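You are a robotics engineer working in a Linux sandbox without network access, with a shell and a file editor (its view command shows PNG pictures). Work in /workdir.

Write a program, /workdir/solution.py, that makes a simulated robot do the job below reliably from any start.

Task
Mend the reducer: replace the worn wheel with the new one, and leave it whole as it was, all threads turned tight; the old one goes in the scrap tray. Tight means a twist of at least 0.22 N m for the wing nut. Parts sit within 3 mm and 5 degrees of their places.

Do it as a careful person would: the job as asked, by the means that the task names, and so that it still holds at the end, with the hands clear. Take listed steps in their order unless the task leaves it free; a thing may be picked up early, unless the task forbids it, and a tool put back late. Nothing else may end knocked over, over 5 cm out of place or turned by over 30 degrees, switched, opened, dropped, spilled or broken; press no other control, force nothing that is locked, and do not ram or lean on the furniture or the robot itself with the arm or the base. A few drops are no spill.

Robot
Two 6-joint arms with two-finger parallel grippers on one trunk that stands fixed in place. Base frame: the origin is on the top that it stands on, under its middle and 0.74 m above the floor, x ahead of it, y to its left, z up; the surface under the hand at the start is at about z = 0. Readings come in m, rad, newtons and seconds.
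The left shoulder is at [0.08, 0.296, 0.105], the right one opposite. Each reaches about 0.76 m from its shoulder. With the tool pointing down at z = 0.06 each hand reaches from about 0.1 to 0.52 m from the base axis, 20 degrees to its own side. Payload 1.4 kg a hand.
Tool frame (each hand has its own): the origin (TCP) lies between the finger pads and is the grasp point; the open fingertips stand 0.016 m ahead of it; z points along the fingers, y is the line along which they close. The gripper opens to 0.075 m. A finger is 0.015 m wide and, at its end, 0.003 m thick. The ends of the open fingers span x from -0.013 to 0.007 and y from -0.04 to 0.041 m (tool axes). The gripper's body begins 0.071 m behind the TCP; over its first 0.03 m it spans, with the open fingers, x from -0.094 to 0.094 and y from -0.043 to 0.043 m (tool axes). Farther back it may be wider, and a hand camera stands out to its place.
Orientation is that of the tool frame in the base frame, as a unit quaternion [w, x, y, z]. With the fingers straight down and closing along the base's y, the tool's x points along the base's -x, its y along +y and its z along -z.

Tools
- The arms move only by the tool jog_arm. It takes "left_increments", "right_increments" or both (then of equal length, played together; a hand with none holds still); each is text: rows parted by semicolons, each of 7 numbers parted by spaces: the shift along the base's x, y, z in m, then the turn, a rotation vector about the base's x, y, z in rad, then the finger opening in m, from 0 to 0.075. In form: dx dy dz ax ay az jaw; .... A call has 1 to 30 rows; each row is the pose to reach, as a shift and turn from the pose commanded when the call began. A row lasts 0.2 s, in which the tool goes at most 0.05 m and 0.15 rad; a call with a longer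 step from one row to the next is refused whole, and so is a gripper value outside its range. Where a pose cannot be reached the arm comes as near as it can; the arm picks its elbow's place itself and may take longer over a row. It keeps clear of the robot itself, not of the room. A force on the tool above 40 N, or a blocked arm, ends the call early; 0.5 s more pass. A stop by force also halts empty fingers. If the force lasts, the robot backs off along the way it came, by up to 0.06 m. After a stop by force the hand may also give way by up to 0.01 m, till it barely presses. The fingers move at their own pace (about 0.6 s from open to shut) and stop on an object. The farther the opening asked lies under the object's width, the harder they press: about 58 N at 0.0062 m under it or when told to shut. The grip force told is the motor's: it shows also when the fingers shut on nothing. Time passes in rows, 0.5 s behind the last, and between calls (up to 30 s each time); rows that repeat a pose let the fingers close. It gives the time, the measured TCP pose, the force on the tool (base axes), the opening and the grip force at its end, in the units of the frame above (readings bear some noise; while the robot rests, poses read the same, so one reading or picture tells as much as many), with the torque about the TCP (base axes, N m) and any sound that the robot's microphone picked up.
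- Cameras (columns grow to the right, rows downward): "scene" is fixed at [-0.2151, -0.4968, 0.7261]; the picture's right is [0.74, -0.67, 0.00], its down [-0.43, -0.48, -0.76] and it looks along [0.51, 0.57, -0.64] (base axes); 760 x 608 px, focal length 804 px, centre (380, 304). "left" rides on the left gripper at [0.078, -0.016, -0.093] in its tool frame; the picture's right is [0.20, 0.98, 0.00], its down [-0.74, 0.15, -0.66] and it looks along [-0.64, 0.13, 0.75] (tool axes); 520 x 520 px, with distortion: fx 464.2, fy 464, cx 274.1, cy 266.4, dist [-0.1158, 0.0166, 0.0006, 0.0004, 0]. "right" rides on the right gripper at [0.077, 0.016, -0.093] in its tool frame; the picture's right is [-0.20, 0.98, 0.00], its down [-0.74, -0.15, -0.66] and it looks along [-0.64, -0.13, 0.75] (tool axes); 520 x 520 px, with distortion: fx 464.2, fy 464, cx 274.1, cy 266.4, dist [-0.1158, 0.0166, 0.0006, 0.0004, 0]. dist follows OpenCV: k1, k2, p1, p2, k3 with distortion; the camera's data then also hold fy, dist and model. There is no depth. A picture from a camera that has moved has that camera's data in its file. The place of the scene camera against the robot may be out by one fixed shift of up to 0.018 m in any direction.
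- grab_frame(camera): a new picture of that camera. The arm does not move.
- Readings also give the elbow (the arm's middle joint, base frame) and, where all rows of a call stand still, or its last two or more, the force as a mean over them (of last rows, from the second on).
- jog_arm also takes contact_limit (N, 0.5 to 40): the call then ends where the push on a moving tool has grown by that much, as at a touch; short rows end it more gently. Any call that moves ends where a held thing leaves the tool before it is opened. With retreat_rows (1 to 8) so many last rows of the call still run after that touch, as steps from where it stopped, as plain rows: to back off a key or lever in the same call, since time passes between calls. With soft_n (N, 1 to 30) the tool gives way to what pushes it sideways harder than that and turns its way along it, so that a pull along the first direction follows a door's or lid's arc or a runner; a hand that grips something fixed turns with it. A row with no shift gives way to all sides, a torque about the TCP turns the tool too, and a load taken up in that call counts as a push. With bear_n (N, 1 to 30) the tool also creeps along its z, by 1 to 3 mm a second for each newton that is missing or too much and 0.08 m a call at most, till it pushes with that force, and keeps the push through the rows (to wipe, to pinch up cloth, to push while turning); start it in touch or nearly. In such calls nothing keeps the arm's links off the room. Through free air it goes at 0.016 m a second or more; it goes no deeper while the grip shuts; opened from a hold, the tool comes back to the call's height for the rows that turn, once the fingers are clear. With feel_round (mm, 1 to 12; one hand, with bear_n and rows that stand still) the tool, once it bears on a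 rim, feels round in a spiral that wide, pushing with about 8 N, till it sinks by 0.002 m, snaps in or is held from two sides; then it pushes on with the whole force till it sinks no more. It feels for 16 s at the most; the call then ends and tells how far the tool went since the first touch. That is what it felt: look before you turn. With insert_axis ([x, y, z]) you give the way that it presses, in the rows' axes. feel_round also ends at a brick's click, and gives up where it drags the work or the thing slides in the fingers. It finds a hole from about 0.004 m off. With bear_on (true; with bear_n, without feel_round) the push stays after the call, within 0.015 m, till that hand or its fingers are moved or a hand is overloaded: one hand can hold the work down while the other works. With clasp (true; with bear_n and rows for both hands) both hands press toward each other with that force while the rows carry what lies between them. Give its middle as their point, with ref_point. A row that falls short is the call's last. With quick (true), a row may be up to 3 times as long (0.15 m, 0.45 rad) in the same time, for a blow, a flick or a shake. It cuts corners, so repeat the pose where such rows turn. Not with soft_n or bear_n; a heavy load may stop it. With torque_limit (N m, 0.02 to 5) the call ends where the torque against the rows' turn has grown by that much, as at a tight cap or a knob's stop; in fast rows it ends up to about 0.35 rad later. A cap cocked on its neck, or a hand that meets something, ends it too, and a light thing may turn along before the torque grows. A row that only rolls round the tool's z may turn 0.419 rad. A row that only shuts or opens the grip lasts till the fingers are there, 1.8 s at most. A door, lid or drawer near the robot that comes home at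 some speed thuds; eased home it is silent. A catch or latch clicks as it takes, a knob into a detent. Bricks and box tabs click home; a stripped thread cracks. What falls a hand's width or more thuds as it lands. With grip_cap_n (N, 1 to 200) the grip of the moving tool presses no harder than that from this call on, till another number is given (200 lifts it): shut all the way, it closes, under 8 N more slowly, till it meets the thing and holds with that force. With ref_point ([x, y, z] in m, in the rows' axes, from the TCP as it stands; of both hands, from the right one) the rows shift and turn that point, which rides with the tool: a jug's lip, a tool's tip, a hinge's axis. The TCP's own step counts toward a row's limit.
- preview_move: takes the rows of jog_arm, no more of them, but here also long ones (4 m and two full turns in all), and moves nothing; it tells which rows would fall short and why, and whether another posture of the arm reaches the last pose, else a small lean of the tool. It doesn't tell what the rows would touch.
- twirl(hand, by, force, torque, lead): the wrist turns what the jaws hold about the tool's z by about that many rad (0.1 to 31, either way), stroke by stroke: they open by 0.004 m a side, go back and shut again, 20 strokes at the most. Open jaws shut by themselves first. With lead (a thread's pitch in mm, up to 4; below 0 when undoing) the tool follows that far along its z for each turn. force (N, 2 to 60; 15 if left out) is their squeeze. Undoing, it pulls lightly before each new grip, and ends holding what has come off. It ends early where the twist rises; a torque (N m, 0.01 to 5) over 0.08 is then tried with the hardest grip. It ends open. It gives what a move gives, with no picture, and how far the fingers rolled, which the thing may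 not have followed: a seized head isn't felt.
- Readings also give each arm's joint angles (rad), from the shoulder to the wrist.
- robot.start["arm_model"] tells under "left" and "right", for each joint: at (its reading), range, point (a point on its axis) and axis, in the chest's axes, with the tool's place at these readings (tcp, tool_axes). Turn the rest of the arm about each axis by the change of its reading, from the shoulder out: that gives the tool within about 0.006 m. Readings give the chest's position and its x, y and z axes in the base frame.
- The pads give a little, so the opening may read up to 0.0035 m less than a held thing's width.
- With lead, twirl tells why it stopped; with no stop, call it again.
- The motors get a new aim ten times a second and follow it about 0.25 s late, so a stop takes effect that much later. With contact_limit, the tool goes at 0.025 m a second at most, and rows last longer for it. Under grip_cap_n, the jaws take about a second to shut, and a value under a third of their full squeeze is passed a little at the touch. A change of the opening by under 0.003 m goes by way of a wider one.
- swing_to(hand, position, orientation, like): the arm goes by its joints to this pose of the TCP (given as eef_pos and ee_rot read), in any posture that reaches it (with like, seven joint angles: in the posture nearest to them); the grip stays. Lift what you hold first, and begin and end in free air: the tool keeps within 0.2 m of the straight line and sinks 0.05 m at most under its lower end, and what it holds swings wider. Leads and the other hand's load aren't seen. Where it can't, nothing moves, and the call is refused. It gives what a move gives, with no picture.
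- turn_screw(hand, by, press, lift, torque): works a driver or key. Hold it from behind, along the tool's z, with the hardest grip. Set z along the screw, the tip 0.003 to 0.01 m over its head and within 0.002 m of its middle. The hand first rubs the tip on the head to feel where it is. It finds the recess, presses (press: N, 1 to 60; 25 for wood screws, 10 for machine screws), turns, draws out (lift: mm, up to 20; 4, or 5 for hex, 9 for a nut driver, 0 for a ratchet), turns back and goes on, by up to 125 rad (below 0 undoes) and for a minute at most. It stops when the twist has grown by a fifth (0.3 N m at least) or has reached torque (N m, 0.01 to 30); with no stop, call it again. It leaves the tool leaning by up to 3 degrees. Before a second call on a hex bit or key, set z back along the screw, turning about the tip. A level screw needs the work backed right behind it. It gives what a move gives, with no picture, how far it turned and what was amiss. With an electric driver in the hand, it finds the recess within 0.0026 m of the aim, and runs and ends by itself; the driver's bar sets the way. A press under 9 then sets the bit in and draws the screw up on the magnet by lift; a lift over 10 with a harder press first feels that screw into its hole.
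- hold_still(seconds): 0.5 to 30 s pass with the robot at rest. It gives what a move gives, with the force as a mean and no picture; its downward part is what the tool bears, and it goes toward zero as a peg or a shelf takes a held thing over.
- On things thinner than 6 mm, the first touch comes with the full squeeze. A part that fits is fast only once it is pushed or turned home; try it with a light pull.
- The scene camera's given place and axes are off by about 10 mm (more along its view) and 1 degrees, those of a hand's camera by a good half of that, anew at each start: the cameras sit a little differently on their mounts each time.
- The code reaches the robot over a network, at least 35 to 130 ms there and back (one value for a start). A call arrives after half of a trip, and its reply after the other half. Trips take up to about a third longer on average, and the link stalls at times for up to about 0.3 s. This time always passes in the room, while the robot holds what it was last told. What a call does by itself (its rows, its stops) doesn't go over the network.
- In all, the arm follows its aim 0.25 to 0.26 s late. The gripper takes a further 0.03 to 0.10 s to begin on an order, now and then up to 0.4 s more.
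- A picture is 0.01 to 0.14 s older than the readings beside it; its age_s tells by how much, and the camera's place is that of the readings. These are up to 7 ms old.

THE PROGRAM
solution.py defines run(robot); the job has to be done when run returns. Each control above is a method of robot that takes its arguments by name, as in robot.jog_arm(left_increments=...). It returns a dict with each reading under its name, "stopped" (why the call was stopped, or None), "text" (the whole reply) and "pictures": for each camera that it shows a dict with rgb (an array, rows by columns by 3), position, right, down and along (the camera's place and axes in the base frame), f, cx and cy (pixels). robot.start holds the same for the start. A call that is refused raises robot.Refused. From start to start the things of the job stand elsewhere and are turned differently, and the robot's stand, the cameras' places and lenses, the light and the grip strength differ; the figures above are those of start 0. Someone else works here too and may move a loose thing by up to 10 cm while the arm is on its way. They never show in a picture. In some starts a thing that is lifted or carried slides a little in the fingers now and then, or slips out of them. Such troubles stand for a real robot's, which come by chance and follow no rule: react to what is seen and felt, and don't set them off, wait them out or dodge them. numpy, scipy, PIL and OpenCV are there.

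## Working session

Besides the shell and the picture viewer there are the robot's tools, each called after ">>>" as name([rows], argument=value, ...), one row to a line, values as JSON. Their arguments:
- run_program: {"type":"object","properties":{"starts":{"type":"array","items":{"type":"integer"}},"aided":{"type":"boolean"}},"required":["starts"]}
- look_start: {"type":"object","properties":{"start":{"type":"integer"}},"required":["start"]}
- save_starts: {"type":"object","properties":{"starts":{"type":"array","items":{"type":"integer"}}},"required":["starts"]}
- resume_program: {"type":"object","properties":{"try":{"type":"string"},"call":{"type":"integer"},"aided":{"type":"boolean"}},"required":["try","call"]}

Start 0 reads:
t: 0.0
left_eef_pos: [0.3871, 0.2214, 0.1271]
left_ee_rot: [-0.004, 0.0, 1.0, -0.002]
left_force: [0.2, 0.9, -0.2]
left_moment: [0.01, -0.01, 0.01]
left_grip_width: 0.075
left_grasp_force: 0.0
left_joint angles: [0.208, 0.429, 0.0, 1.293, 1.426, 1.566, 0.206]
left_elbow: [0.1871, 0.273, 0.3449]
right_eef_pos: [0.3971, -0.2959, 0.1267]
right_ee_rot: [-0.004, -0.001, 1.0, 0.003]
right_force: [-0.1, 0.3, -0.3]
right_moment: [0.0, -0.05, 0.02]
right_grip_width: 0.075
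right_grasp_force: 0.0
right_joint angles: [0.009, 0.438, 0.0, 1.283, 1.428, 1.564, 0.007]
right_elbow: [0.192, -0.2988, 0.3441]
chest position: [0.0, -0.0001, 0.1049]
chest axes: [[1.0, 0.0, 0.0], [0.0, 1.0, 0.0], [0.0, 0.0, 1.0]]
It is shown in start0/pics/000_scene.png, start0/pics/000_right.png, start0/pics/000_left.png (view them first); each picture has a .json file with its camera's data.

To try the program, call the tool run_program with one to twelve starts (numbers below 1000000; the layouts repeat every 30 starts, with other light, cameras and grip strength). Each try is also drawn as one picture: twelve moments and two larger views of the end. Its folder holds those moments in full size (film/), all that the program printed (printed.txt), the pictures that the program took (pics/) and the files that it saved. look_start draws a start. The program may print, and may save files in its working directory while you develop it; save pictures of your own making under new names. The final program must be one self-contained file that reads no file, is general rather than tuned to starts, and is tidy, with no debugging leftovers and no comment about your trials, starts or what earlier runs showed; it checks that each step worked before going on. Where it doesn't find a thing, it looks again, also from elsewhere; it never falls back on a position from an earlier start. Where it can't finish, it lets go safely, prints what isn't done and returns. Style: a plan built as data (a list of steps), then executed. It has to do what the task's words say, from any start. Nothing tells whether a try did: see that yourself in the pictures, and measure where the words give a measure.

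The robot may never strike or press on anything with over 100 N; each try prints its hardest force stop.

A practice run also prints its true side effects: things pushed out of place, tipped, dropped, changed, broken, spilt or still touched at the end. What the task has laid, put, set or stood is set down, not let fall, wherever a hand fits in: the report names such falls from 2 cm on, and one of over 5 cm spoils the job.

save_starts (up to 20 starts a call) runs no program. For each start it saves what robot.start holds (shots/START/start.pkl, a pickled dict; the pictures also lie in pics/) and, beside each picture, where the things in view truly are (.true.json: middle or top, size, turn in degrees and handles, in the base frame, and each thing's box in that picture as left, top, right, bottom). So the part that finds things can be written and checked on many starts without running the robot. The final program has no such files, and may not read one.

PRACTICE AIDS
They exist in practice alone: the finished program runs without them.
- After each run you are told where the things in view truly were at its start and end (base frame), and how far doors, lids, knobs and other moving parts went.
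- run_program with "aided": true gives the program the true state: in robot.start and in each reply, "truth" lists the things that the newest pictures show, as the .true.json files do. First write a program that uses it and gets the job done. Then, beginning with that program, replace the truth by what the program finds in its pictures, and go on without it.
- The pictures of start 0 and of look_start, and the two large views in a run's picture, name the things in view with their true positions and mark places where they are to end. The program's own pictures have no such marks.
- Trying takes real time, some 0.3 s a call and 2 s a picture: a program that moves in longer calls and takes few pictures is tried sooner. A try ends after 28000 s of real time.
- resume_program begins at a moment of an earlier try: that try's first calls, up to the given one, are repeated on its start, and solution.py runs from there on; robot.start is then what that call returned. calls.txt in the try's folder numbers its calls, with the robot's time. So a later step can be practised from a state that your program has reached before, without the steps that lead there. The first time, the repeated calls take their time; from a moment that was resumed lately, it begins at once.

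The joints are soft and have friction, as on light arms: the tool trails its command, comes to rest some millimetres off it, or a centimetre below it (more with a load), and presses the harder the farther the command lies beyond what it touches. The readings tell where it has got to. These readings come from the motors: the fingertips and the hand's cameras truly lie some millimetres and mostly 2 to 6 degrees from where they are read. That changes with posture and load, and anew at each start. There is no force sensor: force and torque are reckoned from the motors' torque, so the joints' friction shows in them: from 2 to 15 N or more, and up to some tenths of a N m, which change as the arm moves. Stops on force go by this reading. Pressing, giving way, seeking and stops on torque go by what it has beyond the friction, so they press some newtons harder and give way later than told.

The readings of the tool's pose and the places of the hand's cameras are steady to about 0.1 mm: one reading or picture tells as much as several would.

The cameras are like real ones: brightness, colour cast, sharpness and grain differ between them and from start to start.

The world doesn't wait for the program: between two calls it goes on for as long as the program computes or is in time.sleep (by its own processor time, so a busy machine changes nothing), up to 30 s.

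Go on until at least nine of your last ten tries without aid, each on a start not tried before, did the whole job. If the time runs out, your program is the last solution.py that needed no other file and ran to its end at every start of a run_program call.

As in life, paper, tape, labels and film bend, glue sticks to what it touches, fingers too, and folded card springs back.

```bash
cd /workdir; ls -laR . | head -50; cat start0/pics/*.json; nproc; free -g; python3 -c "import cv2, scipy, numpy; print(cv2.__version__, scipy.__version__, numpy.__version__)"
```

```text
.:
total 16
drwxr-xr-x  4 agent agent 4096 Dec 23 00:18 .
drwxr-xr-x 22 root  root  4096 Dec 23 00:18 ..
drwxr-xr-x  2 agent agent 4096 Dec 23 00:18 pics
drwxr-xr-x  3 agent agent 4096 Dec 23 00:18 start0

./pics:
total 8
drwxr-xr-x 2 agent agent 4096 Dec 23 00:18 .
drwxr-xr-x 4 agent agent 4096 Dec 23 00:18 ..

./start0:
total 12
drwxr-xr-x 3 agent agent 4096 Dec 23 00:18 .
drwxr-xr-x 4 agent agent 4096 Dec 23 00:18 ..
drwxr-xr-x 2 agent agent 4096 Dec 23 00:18 pics

./start0/pics:
total 1268
drwxr-xr-x 2 agent agent   4096 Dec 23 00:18 .
drwxr-xr-x 3 agent agent   4096 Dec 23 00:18 ..
-rw-r--r-- 1 agent agent    277 Jan  1  1970 000_left.json
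-rw-r--r-- 1 agent agent 263981 Jan  1  1970 000_left.png
-rw-r--r-- 1 agent agent    277 Jan  1  1970 000_right.json
-rw-r--r-- 1 agent agent 306209 Jan  1  1970 000_right.png
-rw-r--r-- 1 agent agent    199 Jan  1  1970 000_scene.json
-rw-r--r-- 1 agent agent 701846 Jan  1  1970 000_scene.png
{"position": [0.3113, 0.2061, 0.2211], "right": [-0.2029, 0.9792, -0.0001], "down": [0.7435, 0.1541, 0.6506], "along": [0.6371, 0.1321, -0.7593], "f": 464.2, "cx": 274.1, "cy": 266.4, "fy": 464.0, "dist": [-0.1158, 0.0166, 0.0006, 0.0004, 0], "model": "radial", "age_s": 0.052}{"position": [0.3197, -0.2813, 0.2214], "right": [0.201, 0.9796, 0.0058], "down": [0.7438, -0.1564, 0.6499], "along": [0.6375, -0.1263, -0.7601], "f": 464.2, "cx": 274.1, "cy": 266.4, "fy": 464.0, "dist": [-0.1158, 0.0166, 0.0006, 0.0004, 0], "model": "radial", "age_s": 0.041}{"position": [-0.2151, -0.4968, 0.7261], "right": [0.7431, -0.6691, 0.0], "down": [-0.4313, -0.479, -0.7645], "along": [0.5116, 0.5681, -0.6446], "f": 804.1, "cx": 380.0, "cy": 304.0, "age_s": 0.119}2
               total        used        free      shared  buff/cache   available
Mem:               3           0           3           0           0           3
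Swap:              0           0           0
4.12.0 1.16.1 2.3.5
```

View /workdir/start0/pics/000_scene.png

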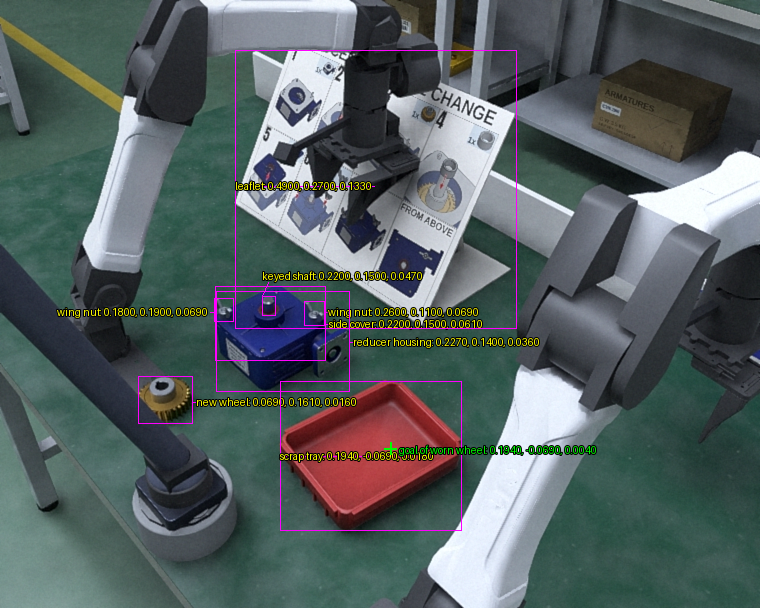

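View /workdir/start0/pics/000_right.png

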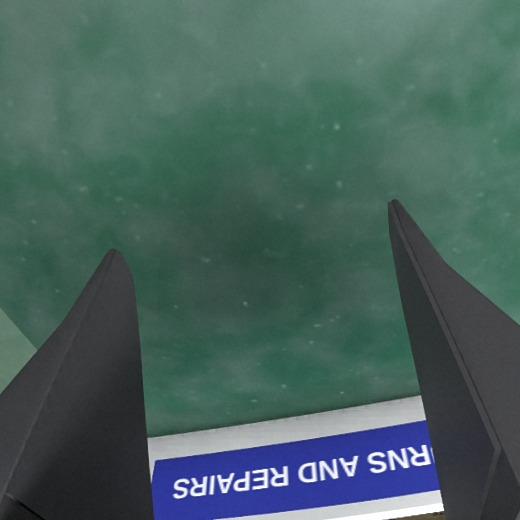

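View /workdir/start0/pics/000_left.png

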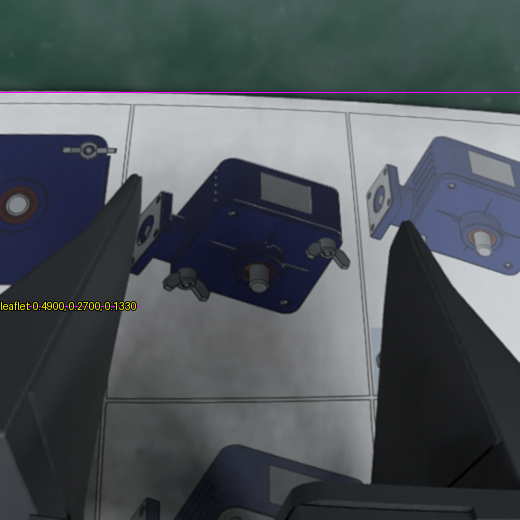

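>>> save_starts(starts=[0,1,2,3,4,5,6,7,8,9,10,11,12,13,14,15,16,17,18,19])

```text
shots/0: start.pkl, pics/000_scene.true.json, pics/000_right.true.json, pics/000_left.true.json
shots/1: start.pkl, pics/000_scene.true.json, pics/000_right.true.json, pics/000_left.true.json
shots/2: start.pkl, pics/000_scene.true.json, pics/000_right.true.json, pics/000_left.true.json
shots/3: start.pkl, pics/000_scene.true.json, pics/000_right.true.json, pics/000_left.true.json
shots/4: start.pkl, pics/000_scene.true.json, pics/000_right.true.json, pics/000_left.true.json
shots/5: start.pkl, pics/000_scene.true.json, pics/000_right.true.json, pics/000_left.true.json
shots/6: start.pkl, pics/000_scene.true.json, pics/000_right.true.json, pics/000_left.true.json
shots/7: start.pkl, pics/000_scene.true.json, pics/000_right.true.json, pics/000_left.true.json
shots/8: start.pkl, pics/000_scene.true.json, pics/000_right.true.json, pics/000_left.true.json
shots/9: start.pkl, pics/000_scene.true.json, pics/000_right.true.json, pics/000_left.true.json
shots/10: start.pkl, pics/000_scene.true.json, pics/000_right.true.json, pics/000_left.true.json
shots/11: start.pkl, pics/000_scene.true.json, pics/000_right.true.json, pics/000_left.true.json
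shots/12: start.pkl, pics/000_scene.true.json, pics/000_right.true.json, pics/000_left.true.json
shots/13: start.pkl, pics/000_scene.true.json, pics/000_right.true.json, pics/000_left.true.json
shots/14: start.pkl, pics/000_scene.true.json, pics/000_right.true.json, pics/000_left.true.json
shots/15: start.pkl, pics/000_scene.true.json, pics/000_right.true.json, pics/000_left.true.json
shots/16: start.pkl, pics/000_scene.true.json, pics/000_right.true.json, pics/000_left.true.json
shots/17: start.pkl, pics/000_scene.true.json, pics/000_right.true.json, pics/000_left.true.json
shots/18: start.pkl, pics/000_scene.true.json, pics/000_right.true.json, pics/000_left.true.json
shots/19: start.pkl, pics/000_scene.true.json, pics/000_right.true.json, pics/000_left.true.json
```

```bash
cd /workdir; ls -R shots/0; for f in shots/0/pics/*.true.json; do echo $f; cat $f; echo; done; python3 -c "
import pickle
d=pickle.load(open('shots/0/start.pkl','rb'))
for k,v in d.items():
    if k!='pictures': print(k, v)
"
```

```text
shots/0:
pics
start.pkl

shots/0/pics:
000_left.json
000_left.png
000_left.true.json
000_right.json
000_right.png
000_right.true.json
000_scene.json
000_scene.png
000_scene.true.json
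shots/0/pics/000_left.true.json
{"time_s": 0.0, "things": [{"name": "keyed shaft", "centre": [0.22, 0.15, 0.047], "size": [0.022, 0.022, 0.086], "yaw": -180.0, "tilt": 0, "foot_top_z": [0.004, 0.09]}, {"name": "new wheel", "centre": [0.069, 0.161, 0.016], "size": [0.062, 0.062, 0.032], "yaw": 97.0, "tilt": 0, "foot_top_z": [0.0, 0.032]}, {"name": "side cover", "centre": [0.22, 0.15, 0.061], "size": [0.104, 0.104, 0.026], "yaw": -90.0, "tilt": 0, "foot_top_z": [0.048, 0.074]}, {"name": "wing nut", "centre": [0.18, 0.19, 0.069], "size": [0.036, 0.014, 0.022], "yaw": -90.0, "tilt": 0, "foot_top_z": [0.058, 0.08]}, {"name": "wing nut", "centre": [0.26, 0.11, 0.069], "size": [0.036, 0.014, 0.022], "yaw": -90.0, "tilt": 0, "foot_top_z": [0.058, 0.08]}, {"name": "scrap tray", "top": [0.194, -0.069, 0.004], "size": [0.114, 0.144], "yaw": 83.0}, {"name": "leaflet", "centre": [0.49, 0.27, 0.133], "size": [0.42, 0.193, 0.265], "yaw": -88.0, "tilt": 0, "foot_top_z": [0.0, 0.265], "box": [-9, 92, 558, 526]}, {"name": "reducer housing", "centre": [0.227, 0.14, 0.036], "size": [0.133, 0.118, 0.071], "yaw": -90.0, "tilt": 0, "foot_top_z": [0.0, 0.071]}, {"name": "scrap tray", "centre": [0.194, -0.069, 0.018], "size": [0.13, 0.16, 0.035], "yaw": 83.0, "tilt": 0, "foot_top_z": [0.0, 0.035]}]}
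shots/0/pics/000_right.true.json
{"time_s": 0.0, "things": [{"name": "keyed shaft", "centre": [0.22, 0.15, 0.047], "size": [0.022, 0.022, 0.086], "yaw": -180.0, "tilt": 0, "foot_top_z": [0.004, 0.09]}, {"name": "new wheel", "centre": [0.069, 0.161, 0.016], "size": [0.062, 0.062, 0.032], "yaw": 97.0, "tilt": 0, "foot_top_z": [0.0, 0.032]}, {"name": "side cover", "centre": [0.22, 0.15, 0.061], "size": [0.104, 0.104, 0.026], "yaw": -90.0, "tilt": 0, "foot_top_z": [0.048, 0.074]}, {"name": "wing nut", "centre": [0.18, 0.19, 0.069], "size": [0.036, 0.014, 0.022], "yaw": -90.0, "tilt": 0, "foot_top_z": [0.058, 0.08]}, {"name": "wing nut", "centre": [0.26, 0.11, 0.069], "size": [0.036, 0.014, 0.022], "yaw": -90.0, "tilt": 0, "foot_top_z": [0.058, 0.08]}, {"name": "scrap tray", "top": [0.194, -0.069, 0.004], "size": [0.114, 0.144], "yaw": 83.0}, {"name": "leaflet", "centre": [0.49, 0.27, 0.133], "size": [0.42, 0.193, 0.265], "yaw": -88.0, "tilt": 0, "foot_top_z": [0.0, 0.265]}, {"name": "reducer housing", "centre": [0.227, 0.14, 0.036], "size": [0.133, 0.118, 0.071], "yaw": -90.0, "tilt": 0, "foot_top_z": [0.0, 0.071]}, {"name": "scrap tray", "centre": [0.194, -0.069, 0.018], "size": [0.13, 0.16, 0.035], "yaw": 83.0, "tilt": 0, "foot_top_z": [0.0, 0.035]}]}
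shots/0/pics/000_scene.true.json
{"time_s": 0.0, "things": [{"name": "keyed shaft", "centre": [0.22, 0.15, 0.047], "size": [0.022, 0.022, 0.086], "yaw": -180.0, "tilt": 0, "foot_top_z": [0.004, 0.09], "box": [262, 296, 275, 315]}, {"name": "new wheel", "centre": [0.069, 0.161, 0.016], "size": [0.062, 0.062, 0.032], "yaw": 97.0, "tilt": 0, "foot_top_z": [0.0, 0.032], "box": [138, 376, 192, 423]}, {"name": "side cover", "centre": [0.22, 0.15, 0.061], "size": [0.104, 0.104, 0.026], "yaw": -90.0, "tilt": 0, "foot_top_z": [0.048, 0.074], "box": [215, 286, 325, 360]}, {"name": "wing nut", "centre": [0.18, 0.19, 0.069], "size": [0.036, 0.014, 0.022], "yaw": -90.0, "tilt": 0, "foot_top_z": [0.058, 0.08], "box": [214, 298, 233, 321]}, {"name": "wing nut", "centre": [0.26, 0.11, 0.069], "size": [0.036, 0.014, 0.022], "yaw": -90.0, "tilt": 0, "foot_top_z": [0.058, 0.08], "box": [304, 301, 324, 325]}, {"name": "scrap tray", "top": [0.194, -0.069, 0.004], "size": [0.114, 0.144], "yaw": 83.0}, {"name": "leaflet", "centre": [0.49, 0.27, 0.133], "size": [0.42, 0.193, 0.265], "yaw": -88.0, "tilt": 0, "foot_top_z": [0.0, 0.265], "box": [235, 50, 516, 328]}, {"name": "reducer housing", "centre": [0.227, 0.14, 0.036], "size": [0.133, 0.118, 0.071], "yaw": -90.0, "tilt": 0, "foot_top_z": [0.0, 0.071], "box": [216, 291, 349, 391]}, {"name": "scrap tray", "centre": [0.194, -0.069, 0.018], "size": [0.13, 0.16, 0.035], "yaw": 83.0, "tilt": 0, "foot_top_z": [0.0, 0.035], "box": [280, 381, 461, 530]}]}
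stopped None
text t: 0.0
left_eef_pos: [0.3871, 0.2214, 0.1271]
left_ee_rot: [-0.004, 0.0, 1.0, -0.002]
left_force: [0.2, 0.9, -0.2]
left_moment: [0.01, -0.01, 0.01]
left_grip_width: 0.075
left_grasp_force: 0.0
left_joint angles: [0.208, 0.429, 0.0, 1.293, 1.426, 1.566, 0.206]
left_elbow: [0.1871, 0.273, 0.3449]
right_eef_pos: [0.3971, -0.2959, 0.1267]
right_ee_rot: [-0.004, -0.001, 1.0, 0.003]
right_force: [-0.1, 0.3, -0.3]
right_moment: [0.0, -0.05, 0.02]
right_grip_width: 0.075
right_grasp_force: 0.0
right_joint angles: [0.009, 0.438, 0.0, 1.283, 1.428, 1.564, 0.007]
right_elbow: [0.192, -0.2988, 0.3441]
chest position: [0.0, -0.0001, 0.1049]
chest axes: [[1.0, 0.0, 0.0], [0.0, 1.0, 0.0], [0.0, 0.0, 1.0]]
t 0.0
left_eef_pos [0.3871, 0.2214, 0.1271]
left_ee_rot [-0.004, 0.0, 1.0, -0.002]
left_force [0.2, 0.9, -0.2]
left_moment [0.01, -0.01, 0.01]
left_grip_width 0.075
left_grasp_force 0.0
left_joint angles [0.208, 0.429, 0.0, 1.293, 1.426, 1.566, 0.206]
left_elbow [0.1871, 0.273, 0.3449]
right_eef_pos [0.3971, -0.2959, 0.1267]
right_ee_rot [-0.004, -0.001, 1.0, 0.003]
right_force [-0.1, 0.3, -0.3]
right_moment [0.0, -0.05, 0.02]
right_grip_width 0.075
right_grasp_force 0.0
right_joint angles [0.009, 0.438, 0.0, 1.283, 1.428, 1.564, 0.007]
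right_elbow [0.192, -0.2988, 0.3441]
chest position [0.0, -0.0001, 0.1049]
chest axes [[1.0, 0.0, 0.0], [0.0, 1.0, 0.0], [0.0, 0.0, 1.0]]
arm_model {'left': {'at': [0.207, 0.42987, 0.0, 1.29381, 1.42611, 1.56608, 0.20682], 'range': [[-2.58309, 3.01942], [-1.53589, 2.05949], [0.0, 0.0], [0.03491, 3.05433], [-1.53589, 1.53589], [0.03491, 3.10669], [-2.05949, 2.05949]], 'point': [[0.06, 0.3, -0.0409], [0.0796, 0.2959, 0.0], [0.0796, 0.2959, 0.0], [0.1872, 0.2733, 0.24], [0.4332, 0.2216, 0.262], [0.4712, 0.2136, 0.1877], [0.4323, 0.2216, 0.1527]], 'axis': [[0.0, 0.0, -1.0], [0.2055, 0.9787, 0.0], [0.0, 0.0, 0.0], [0.2055, 0.9787, 0.0], [0.2055, 0.9787, 0.0], [0.9786, -0.2055, -0.0082], [0.009, 0.003, 1.0]], 'slides': [False, False, False, False, False, False, False], 'tcp': [0.3871, 0.2213, 0.0221], 'tool_axes': [[-1.0, 0.0002, 0.009], [0.0002, 1.0, -0.003], [-0.009, -0.003, -1.0]]}, 'right': {'at': [0.00803, 0.43808, 0.0, 1.28352, 1.42855, 1.56434, 0.00628], 'range': [[-2.58309, 3.01942], [-1.53589, 2.05949], [0.0, 0.0], [0.03491, 3.05433], [-1.53589, 1.53589], [0.03491, 3.10669], [-2.05949, 2.05949]], 'point': [[0.06, -0.3, -0.0409], [0.08, -0.2998, 0.0], [0.08, -0.2998, 0.0], [0.192, -0.2989, 0.2391], [0.4432, -0.2969, 0.2616], [0.4821, -0.2966, 0.1873], [0.4423, -0.2967, 0.1523]], 'axis': [[0.0, 0.0, 1.0], [-0.008, 1.0, 0.0], [0.0, 0.0, 0.0], [-0.008, 1.0, 0.0], [-0.008, 1.0, 0.0], [-0.9999, -0.008, 0.0085], [-0.0086, 0.0064, -0.9999]], 'slides': [False, False, False, False, False, False, False], 'tcp': [0.3972, -0.2959, 0.0217], 'tool_axes': [[-1.0, -0.0017, 0.0086], [-0.0016, 1.0, 0.0065], [-0.0086, 0.0064, -0.9999]]}}
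```

>>> save_starts(starts=[20,21,22,23,24,25,26,27,28,29,30,31,32,33,34,35,36,37,38,39])

```text
shots/20: start.pkl, pics/000_scene.true.json, pics/000_right.true.json, pics/000_left.true.json
shots/21: start.pkl, pics/000_scene.true.json, pics/000_right.true.json, pics/000_left.true.json
shots/22: start.pkl, pics/000_scene.true.json, pics/000_right.true.json, pics/000_left.true.json
shots/23: start.pkl, pics/000_scene.true.json, pics/000_right.true.json, pics/000_left.true.json
shots/24: start.pkl, pics/000_scene.true.json, pics/000_right.true.json, pics/000_left.true.json
shots/25: start.pkl, pics/000_scene.true.json, pics/000_right.true.json, pics/000_left.true.json
shots/26: start.pkl, pics/000_scene.true.json, pics/000_right.true.json, pics/000_left.true.json
shots/27: start.pkl, pics/000_scene.true.json, pics/000_right.true.json, pics/000_left.true.json
shots/28: start.pkl, pics/000_scene.true.json, pics/000_right.true.json, pics/000_left.true.json
shots/29: start.pkl, pics/000_scene.true.json, pics/000_right.true.json, pics/000_left.true.json
shots/30: start.pkl, pics/000_scene.true.json, pics/000_right.true.json, pics/000_left.true.json
shots/31: start.pkl, pics/000_scene.true.json, pics/000_right.true.json, pics/000_left.true.json
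shots/32: start.pkl, pics/000_scene.true.json, pics/000_right.true.json, pics/000_left.true.json
shots/33: start.pkl, pics/000_scene.true.json, pics/000_right.true.json, pics/000_left.true.json
shots/34: start.pkl, pics/000_scene.true.json, pics/000_right.true.json, pics/000_left.true.json
shots/35: start.pkl, pics/000_scene.true.json, pics/000_right.true.json, pics/000_left.true.json
shots/36: start.pkl, pics/000_scene.true.json, pics/000_right.true.json, pics/000_left.true.json
shots/37: start.pkl, pics/000_scene.true.json, pics/000_right.true.json, pics/000_left.true.json
shots/38: start.pkl, pics/000_scene.true.json, pics/000_right.true.json, pics/000_left.true.json
shots/39: start.pkl, pics/000_scene.true.json, pics/000_right.true.json, pics/000_left.true.json
```

```bash
cd /workdir; python3 -c "
import json,pickle
for s in range(40):
    t=json.load(open(f'shots/{s}/pics/000_scene.true.json'))['things']
    d=pickle.load(open(f'shots/{s}/start.pkl','rb'))
    print(s, 'L',d['left_eef_pos'],'R',d['right_eef_pos'],'cam',d['pictures']['scene']['position'], d['chest position'])
    for x in t:
        if 'centre' in x: print('    ',x['name'],x['centre'],x['size'],x['yaw'])
" > layouts.txt; head -150 layouts.txt
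python3 -c "
from PIL import Image
for k in range(3):
    W=Image.new('RGB',(4*500,3*400))
    for i in range(12):
        W.paste(Image.open(f'shots/{k*12+i}/pics/000_scene.png').resize((500,400)),((i%4)*500,(i//4)*400))
    W.save(f'pics/sheet{k}.png')
"
```

```text
0 L [0.3871, 0.2214, 0.1271] R [0.3971, -0.2959, 0.1267] cam [-0.2151 -0.4968  0.7261] [0.0, -0.0001, 0.1049]
     keyed shaft [0.22, 0.15, 0.047] [0.022, 0.022, 0.086] -180.0
     new wheel [0.069, 0.161, 0.016] [0.062, 0.062, 0.032] 97.0
     side cover [0.22, 0.15, 0.061] [0.104, 0.104, 0.026] -90.0
     wing nut [0.18, 0.19, 0.069] [0.036, 0.014, 0.022] -90.0
     wing nut [0.26, 0.11, 0.069] [0.036, 0.014, 0.022] -90.0
     leaflet [0.49, 0.27, 0.133] [0.42, 0.193, 0.265] -88.0
     reducer housing [0.227, 0.14, 0.036] [0.133, 0.118, 0.071] -90.0
     scrap tray [0.194, -0.069, 0.018] [0.13, 0.16, 0.035] 83.0
1 L [0.3915, 0.296, 0.122] R [0.3969, -0.2954, 0.124] cam [-0.2929 -0.4286  0.6677] [-0.0001, -0.0001, 0.105]
     keyed shaft [0.22, 0.05, 0.047] [0.022, 0.022, 0.086] -180.0
     new wheel [0.057, -0.101, 0.016] [0.062, 0.062, 0.032] -148.0
     side cover [0.22, 0.05, 0.061] [0.104, 0.104, 0.026] -90.0
     wing nut [0.18, 0.09, 0.069] [0.036, 0.014, 0.022] -90.0
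     wing nut [0.26, 0.01, 0.069] [0.036, 0.014, 0.022] -90.0
     leaflet [0.518, 0.091, 0.133] [0.42, 0.193, 0.265] -95.0
     scrap tray [0.203, -0.211, 0.018] [0.13, 0.16, 0.035] -95.0
     reducer housing [0.227, 0.04, 0.036] [0.133, 0.118, 0.071] -90.0
2 L [0.304, 0.2963, 0.1322] R [0.3976, -0.2952, 0.1245] cam [-0.3061 -0.8379  0.8194] [0.0, -0.0, 0.1049]
     keyed shaft [0.22, 0.15, 0.047] [0.022, 0.022, 0.086] -180.0
     new wheel [0.108, -0.02, 0.016] [0.062, 0.062, 0.032] -165.0
     side cover [0.22, 0.15, 0.061] [0.104, 0.104, 0.026] -90.0
     wing nut [0.18, 0.19, 0.069] [0.036, 0.014, 0.022] -90.0
     wing nut [0.26, 0.11, 0.069] [0.036, 0.014, 0.022] -90.0
     scrap tray [0.281, -0.206, 0.018] [0.13, 0.16, 0.035] -91.0
     reducer housing [0.227, 0.14, 0.036] [0.133, 0.118, 0.071] -90.0
     leaflet [0.432, 0.109, 0.133] [0.42, 0.193, 0.265] -91.0
3 L [0.3052, 0.2965, 0.1221] R [0.3964, -0.2956, 0.1243] cam [-0.2106 -0.4553  0.7674] [-0.0, -0.0001, 0.1049]
     keyed shaft [0.17, 0.15, 0.047] [0.022, 0.022, 0.086] -180.0
     new wheel [0.247, 0.01, 0.016] [0.062, 0.062, 0.032] 159.0
     side cover [0.17, 0.15, 0.061] [0.104, 0.104, 0.026] -90.0
     wing nut [0.13, 0.19, 0.069] [0.036, 0.014, 0.022] -90.0
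     wing nut [0.21, 0.11, 0.069] [0.036, 0.014, 0.022] -90.0
     reducer housing [0.177, 0.14, 0.036] [0.133, 0.118, 0.071] -90.0
     leaflet [0.456, 0.088, 0.133] [0.42, 0.193, 0.265] -87.0
     scrap tray [0.225, -0.121, 0.018] [0.13, 0.16, 0.035] -98.0
4 L [0.3969, 0.2957, 0.1282] R [0.3042, -0.2965, 0.1268] cam [-0.1269  0.36    0.9306] [0.0001, 0.0, 0.1049]
     keyed shaft [0.22, -0.15, 0.047] [0.022, 0.022, 0.086] -180.0
     new wheel [0.051, -0.132, 0.016] [0.062, 0.062, 0.032] -146.0
     side cover [0.22, -0.15, 0.061] [0.104, 0.104, 0.026] -90.0
     wing nut [0.18, -0.11, 0.069] [0.036, 0.014, 0.022] -90.0
     wing nut [0.26, -0.19, 0.069] [0.036, 0.014, 0.022] -90.0
     leaflet [0.462, -0.235, 0.133] [0.42, 0.193, 0.265] -89.0
     reducer housing [0.227, -0.16, 0.036] [0.133, 0.118, 0.071] -90.0
     scrap tray [0.114, -0.508, 0.018] [0.13, 0.16, 0.035] -87.0
5 L [0.3965, 0.2958, 0.1277] R [0.3048, -0.2963, 0.127] cam [0.0548 0.4774 0.7998] [0.0001, -0.0001, 0.105]
     keyed shaft [0.22, -0.05, 0.047] [0.022, 0.022, 0.086] -180.0
     new wheel [0.108, 0.109, 0.016] [0.062, 0.062, 0.032] 20.0
     side cover [0.22, -0.05, 0.061] [0.104, 0.104, 0.026] -90.0
     wing nut [0.18, -0.01, 0.069] [0.036, 0.014, 0.022] -90.0
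     wing nut [0.26, -0.09, 0.069] [0.036, 0.014, 0.022] -90.0
     scrap tray [0.256, -0.239, 0.018] [0.13, 0.16, 0.035] -19.0
     reducer housing [0.227, -0.06, 0.036] [0.133, 0.118, 0.071] -90.0
     leaflet [0.512, -0.098, 0.133] [0.42, 0.193, 0.265] -101.0
6 L [0.3969, 0.2956, 0.1202] R [0.3967, -0.2959, 0.1243] cam [-0.6969  0.9753  0.994 ] [0.0, -0.0, 0.105]
     keyed shaft [0.22, 0.05, 0.047] [0.022, 0.022, 0.086] -180.0
     new wheel [0.092, -0.121, 0.016] [0.062, 0.062, 0.032] 174.0
     side cover [0.22, 0.05, 0.061] [0.104, 0.104, 0.026] -90.0
     wing nut [0.18, 0.09, 0.069] [0.036, 0.014, 0.022] -90.0
     wing nut [0.26, 0.01, 0.069] [0.036, 0.014, 0.022] -90.0
     scrap tray [0.221, -0.252, 0.018] [0.13, 0.16, 0.035] -92.0
     leaflet [0.518, 0.033, 0.133] [0.42, 0.193, 0.265] -85.0
     reducer housing [0.227, 0.04, 0.036] [0.133, 0.118, 0.071] -90.0
7 L [0.3048, 0.296, 0.1275] R [0.3928, -0.2955, 0.1262] cam [-0.383  -0.4606  0.6051] [-0.0001, -0.0002, 0.105]
     keyed shaft [0.22, 0.15, 0.047] [0.022, 0.022, 0.086] -180.0
     new wheel [0.085, 0.09, 0.016] [0.062, 0.062, 0.032] 47.0
     side cover [0.22, 0.15, 0.061] [0.104, 0.104, 0.026] -90.0
     wing nut [0.18, 0.19, 0.069] [0.036, 0.014, 0.022] -90.0
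     wing nut [0.26, 0.11, 0.069] [0.036, 0.014, 0.022] -90.0
     leaflet [0.473, 0.246, 0.133] [0.42, 0.193, 0.265] -104.0
     reducer housing [0.227, 0.14, 0.036] [0.133, 0.118, 0.071] -90.0
     scrap tray [0.203, -0.103, 0.018] [0.13, 0.16, 0.035] -73.0
8 L [0.3959, 0.2953, 0.1214] R [0.397, -0.295, 0.1244] cam [-0.1542  0.6594  1.0908] [-0.0001, 0.0001, 0.1051]
     keyed shaft [0.22, -0.15, 0.047] [0.022, 0.022, 0.086] -180.0
     new wheel [0.318, -0.002, 0.016] [0.062, 0.062, 0.032] -90.0
     side cover [0.22, -0.15, 0.061] [0.104, 0.104, 0.026] -90.0
     wing nut [0.18, -0.11, 0.069] [0.036, 0.014, 0.022] -90.0
     wing nut [0.26, -0.19, 0.069] [0.036, 0.014, 0.022] -90.0
     reducer housing [0.227, -0.16, 0.036] [0.133, 0.118, 0.071] -90.0
     leaflet [0.544, -0.083, 0.133] [0.42, 0.193, 0.265] -93.0
     scrap tray [0.189, -0.511, 0.018] [0.13, 0.16, 0.035] -103.0
9 L [0.3977, 0.2954, 0.1275] R [0.3972, -0.2956, 0.1244] cam [-0.3355 -0.4127  0.7062] [0.0001, 0.0001, 0.105]
     keyed shaft [0.22, 0.15, 0.047] [0.022, 0.022, 0.086] -180.0
     new wheel [0.098, 0.16, 0.016] [0.062, 0.062, 0.032] 131.0
     side cover [0.22, 0.15, 0.061] [0.104, 0.104, 0.026] -90.0
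     wing nut [0.18, 0.19, 0.069] [0.036, 0.014, 0.022] -90.0
     wing nut [0.26, 0.11, 0.069] [0.036, 0.014, 0.022] -90.0
     leaflet [0.503, 0.209, 0.133] [0.42, 0.193, 0.265] -104.0
     reducer housing [0.227, 0.14, 0.036] [0.133, 0.118, 0.071] -90.0
     scrap tray [0.177, -0.079, 0.018] [0.13, 0.16, 0.035] 141.0
10 L [0.3047, 0.296, 0.134] R [0.3987, -0.2958, 0.1246] cam [-0.5866 -0.522   0.8922] [-0.0, -0.0, 0.105]
     keyed shaft [0.22, 0.15, 0.047] [0.022, 0.022, 0.086] -180.0
     new wheel [0.199, 0.012, 0.016] [0.062, 0.062, 0.032] 126.0
     side cover [0.22, 0.15, 0.061] [0.104, 0.104, 0.026] -90.0
     wing nut [0.18, 0.19, 0.069] [0.036, 0.014, 0.022] -90.0
     wing nut [0.26, 0.11, 0.069] [0.036, 0.014, 0.022] -90.0
     scrap tray [0.336, -0.199, 0.018] [0.13, 0.16, 0.035] -123.0
     reducer housing [0.227, 0.14, 0.036] [0.133, 0.118, 0.071] -90.0
     leaflet [0.465, 0.17, 0.133] [0.42, 0.193, 0.265] -100.0
11 L [0.3043, 0.2959, 0.1255] R [0.3957, -0.2957, 0.1256] cam [-0.304  -0.4723  0.6939] [0.0001, -0.0, 0.1049]
     keyed shaft [0.17, 0.2, 0.047] [0.022, 0.022, 0.086] -180.0
     new wheel [0.141, 0.01, 0.016] [0.062, 0.062, 0.032] -69.0
     side cover [0.17, 0.2, 0.061] [0.104, 0.104, 0.026] -90.0
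     wing nut [0.13, 0.24, 0.069] [0.036, 0.014, 0.022] -90.0
     wing nut [0.21, 0.16, 0.069] [0.036, 0.014, 0.022] -90.0
     leaflet [0.406, 0.234, 0.133] [0.42, 0.193, 0.265] -100.0
     reducer housing [0.177, 0.19, 0.036] [0.133, 0.118, 0.071] -90.0
     scrap tray [0.289, -0.135, 0.018] [0.13, 0.16, 0.035] -74.0
12 L [0.3055, 0.2954, 0.1249] R [0.3967, -0.2956, 0.1245] cam [-0.2783 -0.5451  1.1036] [0.0, -0.0001, 0.1048]
     keyed shaft [0.22, 0.15, 0.047] [0.022, 0.022, 0.086] -180.0
     new wheel [0.256, -0.017, 0.016] [0.062, 0.062, 0.032] -101.0
     side cover [0.22, 0.15, 0.061] [0.104, 0.104, 0.026] -90.0
     wing nut [0.18, 0.19, 0.069] [0.036, 0.014, 0.022] -90.0
     wing nut [0.26, 0.11, 0.069] [0.036, 0.014, 0.022] -90.0
     leaflet [0.432, 0.176, 0.133] [0.42, 0.193, 0.265] -89.0
     reducer housing [0.227, 0.14, 0.036] [0.133, 0.118, 0.071] -90.0
     scrap tray [0.226, -0.175, 0.018] [0.13, 0.16, 0.035] -95.0
13 L [0.3043, 0.2959, 0.1308] R [0.3985, -0.2955, 0.1239] cam [-0.3412  0.5939  0.3054] [-0.0001, 0.0001, 0.1049]
     keyed shaft [0.22, 0.05, 0.047] [0.022, 0.022, 0.086] -180.0
     new wheel [0.256, -0.101, 0.016] [0.062, 0.062, 0.032] 32.0
     side cover [0.22, 0.05, 0.061] [0.104, 0.104, 0.026] -90.0
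     wing nut [0.18, 0.09, 0.069] [0.036, 0.014, 0.022] -90.0
     wing nut [0.26, 0.01, 0.069] [0.036, 0.014, 0.022] -90.0
     scrap tray [0.309, -0.249, 0.018] [0.13, 0.16, 0.035] -89.0
     leaflet [0.473, 0.137, 0.133] [0.42, 0.193, 0.265] -81.0
     reducer housing [0.227, 0.04, 0.036] [0.133, 0.118, 0.071] -90.0
14 L [0.3029, 0.2975, 0.143] R [0.3979, -0.2957, 0.1306] cam [-0.2952 -0.8285  0.9085] [-0.0, 0.0001, 0.1052]
     keyed shaft [0.22, 0.05, 0.047] [0.022, 0.022, 0.086] -180.0
     new wheel [0.078, -0.078, 0.016] [0.062, 0.062, 0.032] -171.0
     side cover [0.22, 0.05, 0.061] [0.104, 0.104, 0.026] -90.0
     wing nut [0.18, 0.09, 0.069] [0.036, 0.014, 0.022] -90.0
     wing nut [0.26, 0.01, 0.069] [0.036, 0.014, 0.022] -90.0
     scrap tray [0.247, -0.281, 0.018] [0.13, 0.16, 0.035] -61.0
     leaflet [0.451, 0.134, 0.133] [0.42, 0.193, 0.265] -91.0
     reducer housing [0.227, 0.04, 0.036] [0.133, 0.118, 0.071] -90.0
15 L [0.3975, 0.2957, 0.1175] R [0.3978, -0.2955, 0.1243] cam [-0.3483 -0.6827  0.9835] [-0.0002, 0.0001, 0.105]
     keyed shaft [0.22, 0.15, 0.047] [0.022, 0.022, 0.086] -180.0
     new wheel [0.344, 0.152, 0.016] [0.062, 0.062, 0.032] 9.0
     side cover [0.22, 0.15, 0.061] [0.104, 0.104, 0.026] -90.0
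     wing nut [0.18, 0.19, 0.069] [0.036, 0.014, 0.022] -90.0
     wing nut [0.26, 0.11, 0.069] [0.036, 0.014, 0.022] -90.0
     leaflet [0.539, 0.143, 0.133] [0.42, 0.193, 0.265] -88.0
     reducer housing [0.227, 0.14, 0.036] [0.133, 0.118, 0.071] -90.0
     scrap tray [0.174, -0.099, 0.018] [0.13, 0.16, 0.035] 100.0
16 L [0.3065, 0.2959, 0.1225] R [0.3979, -0.2954, 0.1239] cam [-0.2914  0.3553  0.7681] [-0.0, 0.0001, 0.1051]
     keyed shaft [0.22, 0.15, 0.047] [0.022, 0.022, 0.086] -180.0
     new wheel [0.282, 0.0, 0.016] [0.062, 0.062, 0.032] 49.0
     side cover [0.22, 0.15, 0.061] [0.104, 0.104, 0.026] -90.0
     wing nut [0.18, 0.19, 0.069] [0.036, 0.014, 0.022] -90.0
     wing nut [0.26, 0.11, 0.069] [0.036, 0.014, 0.022] -90.0
```

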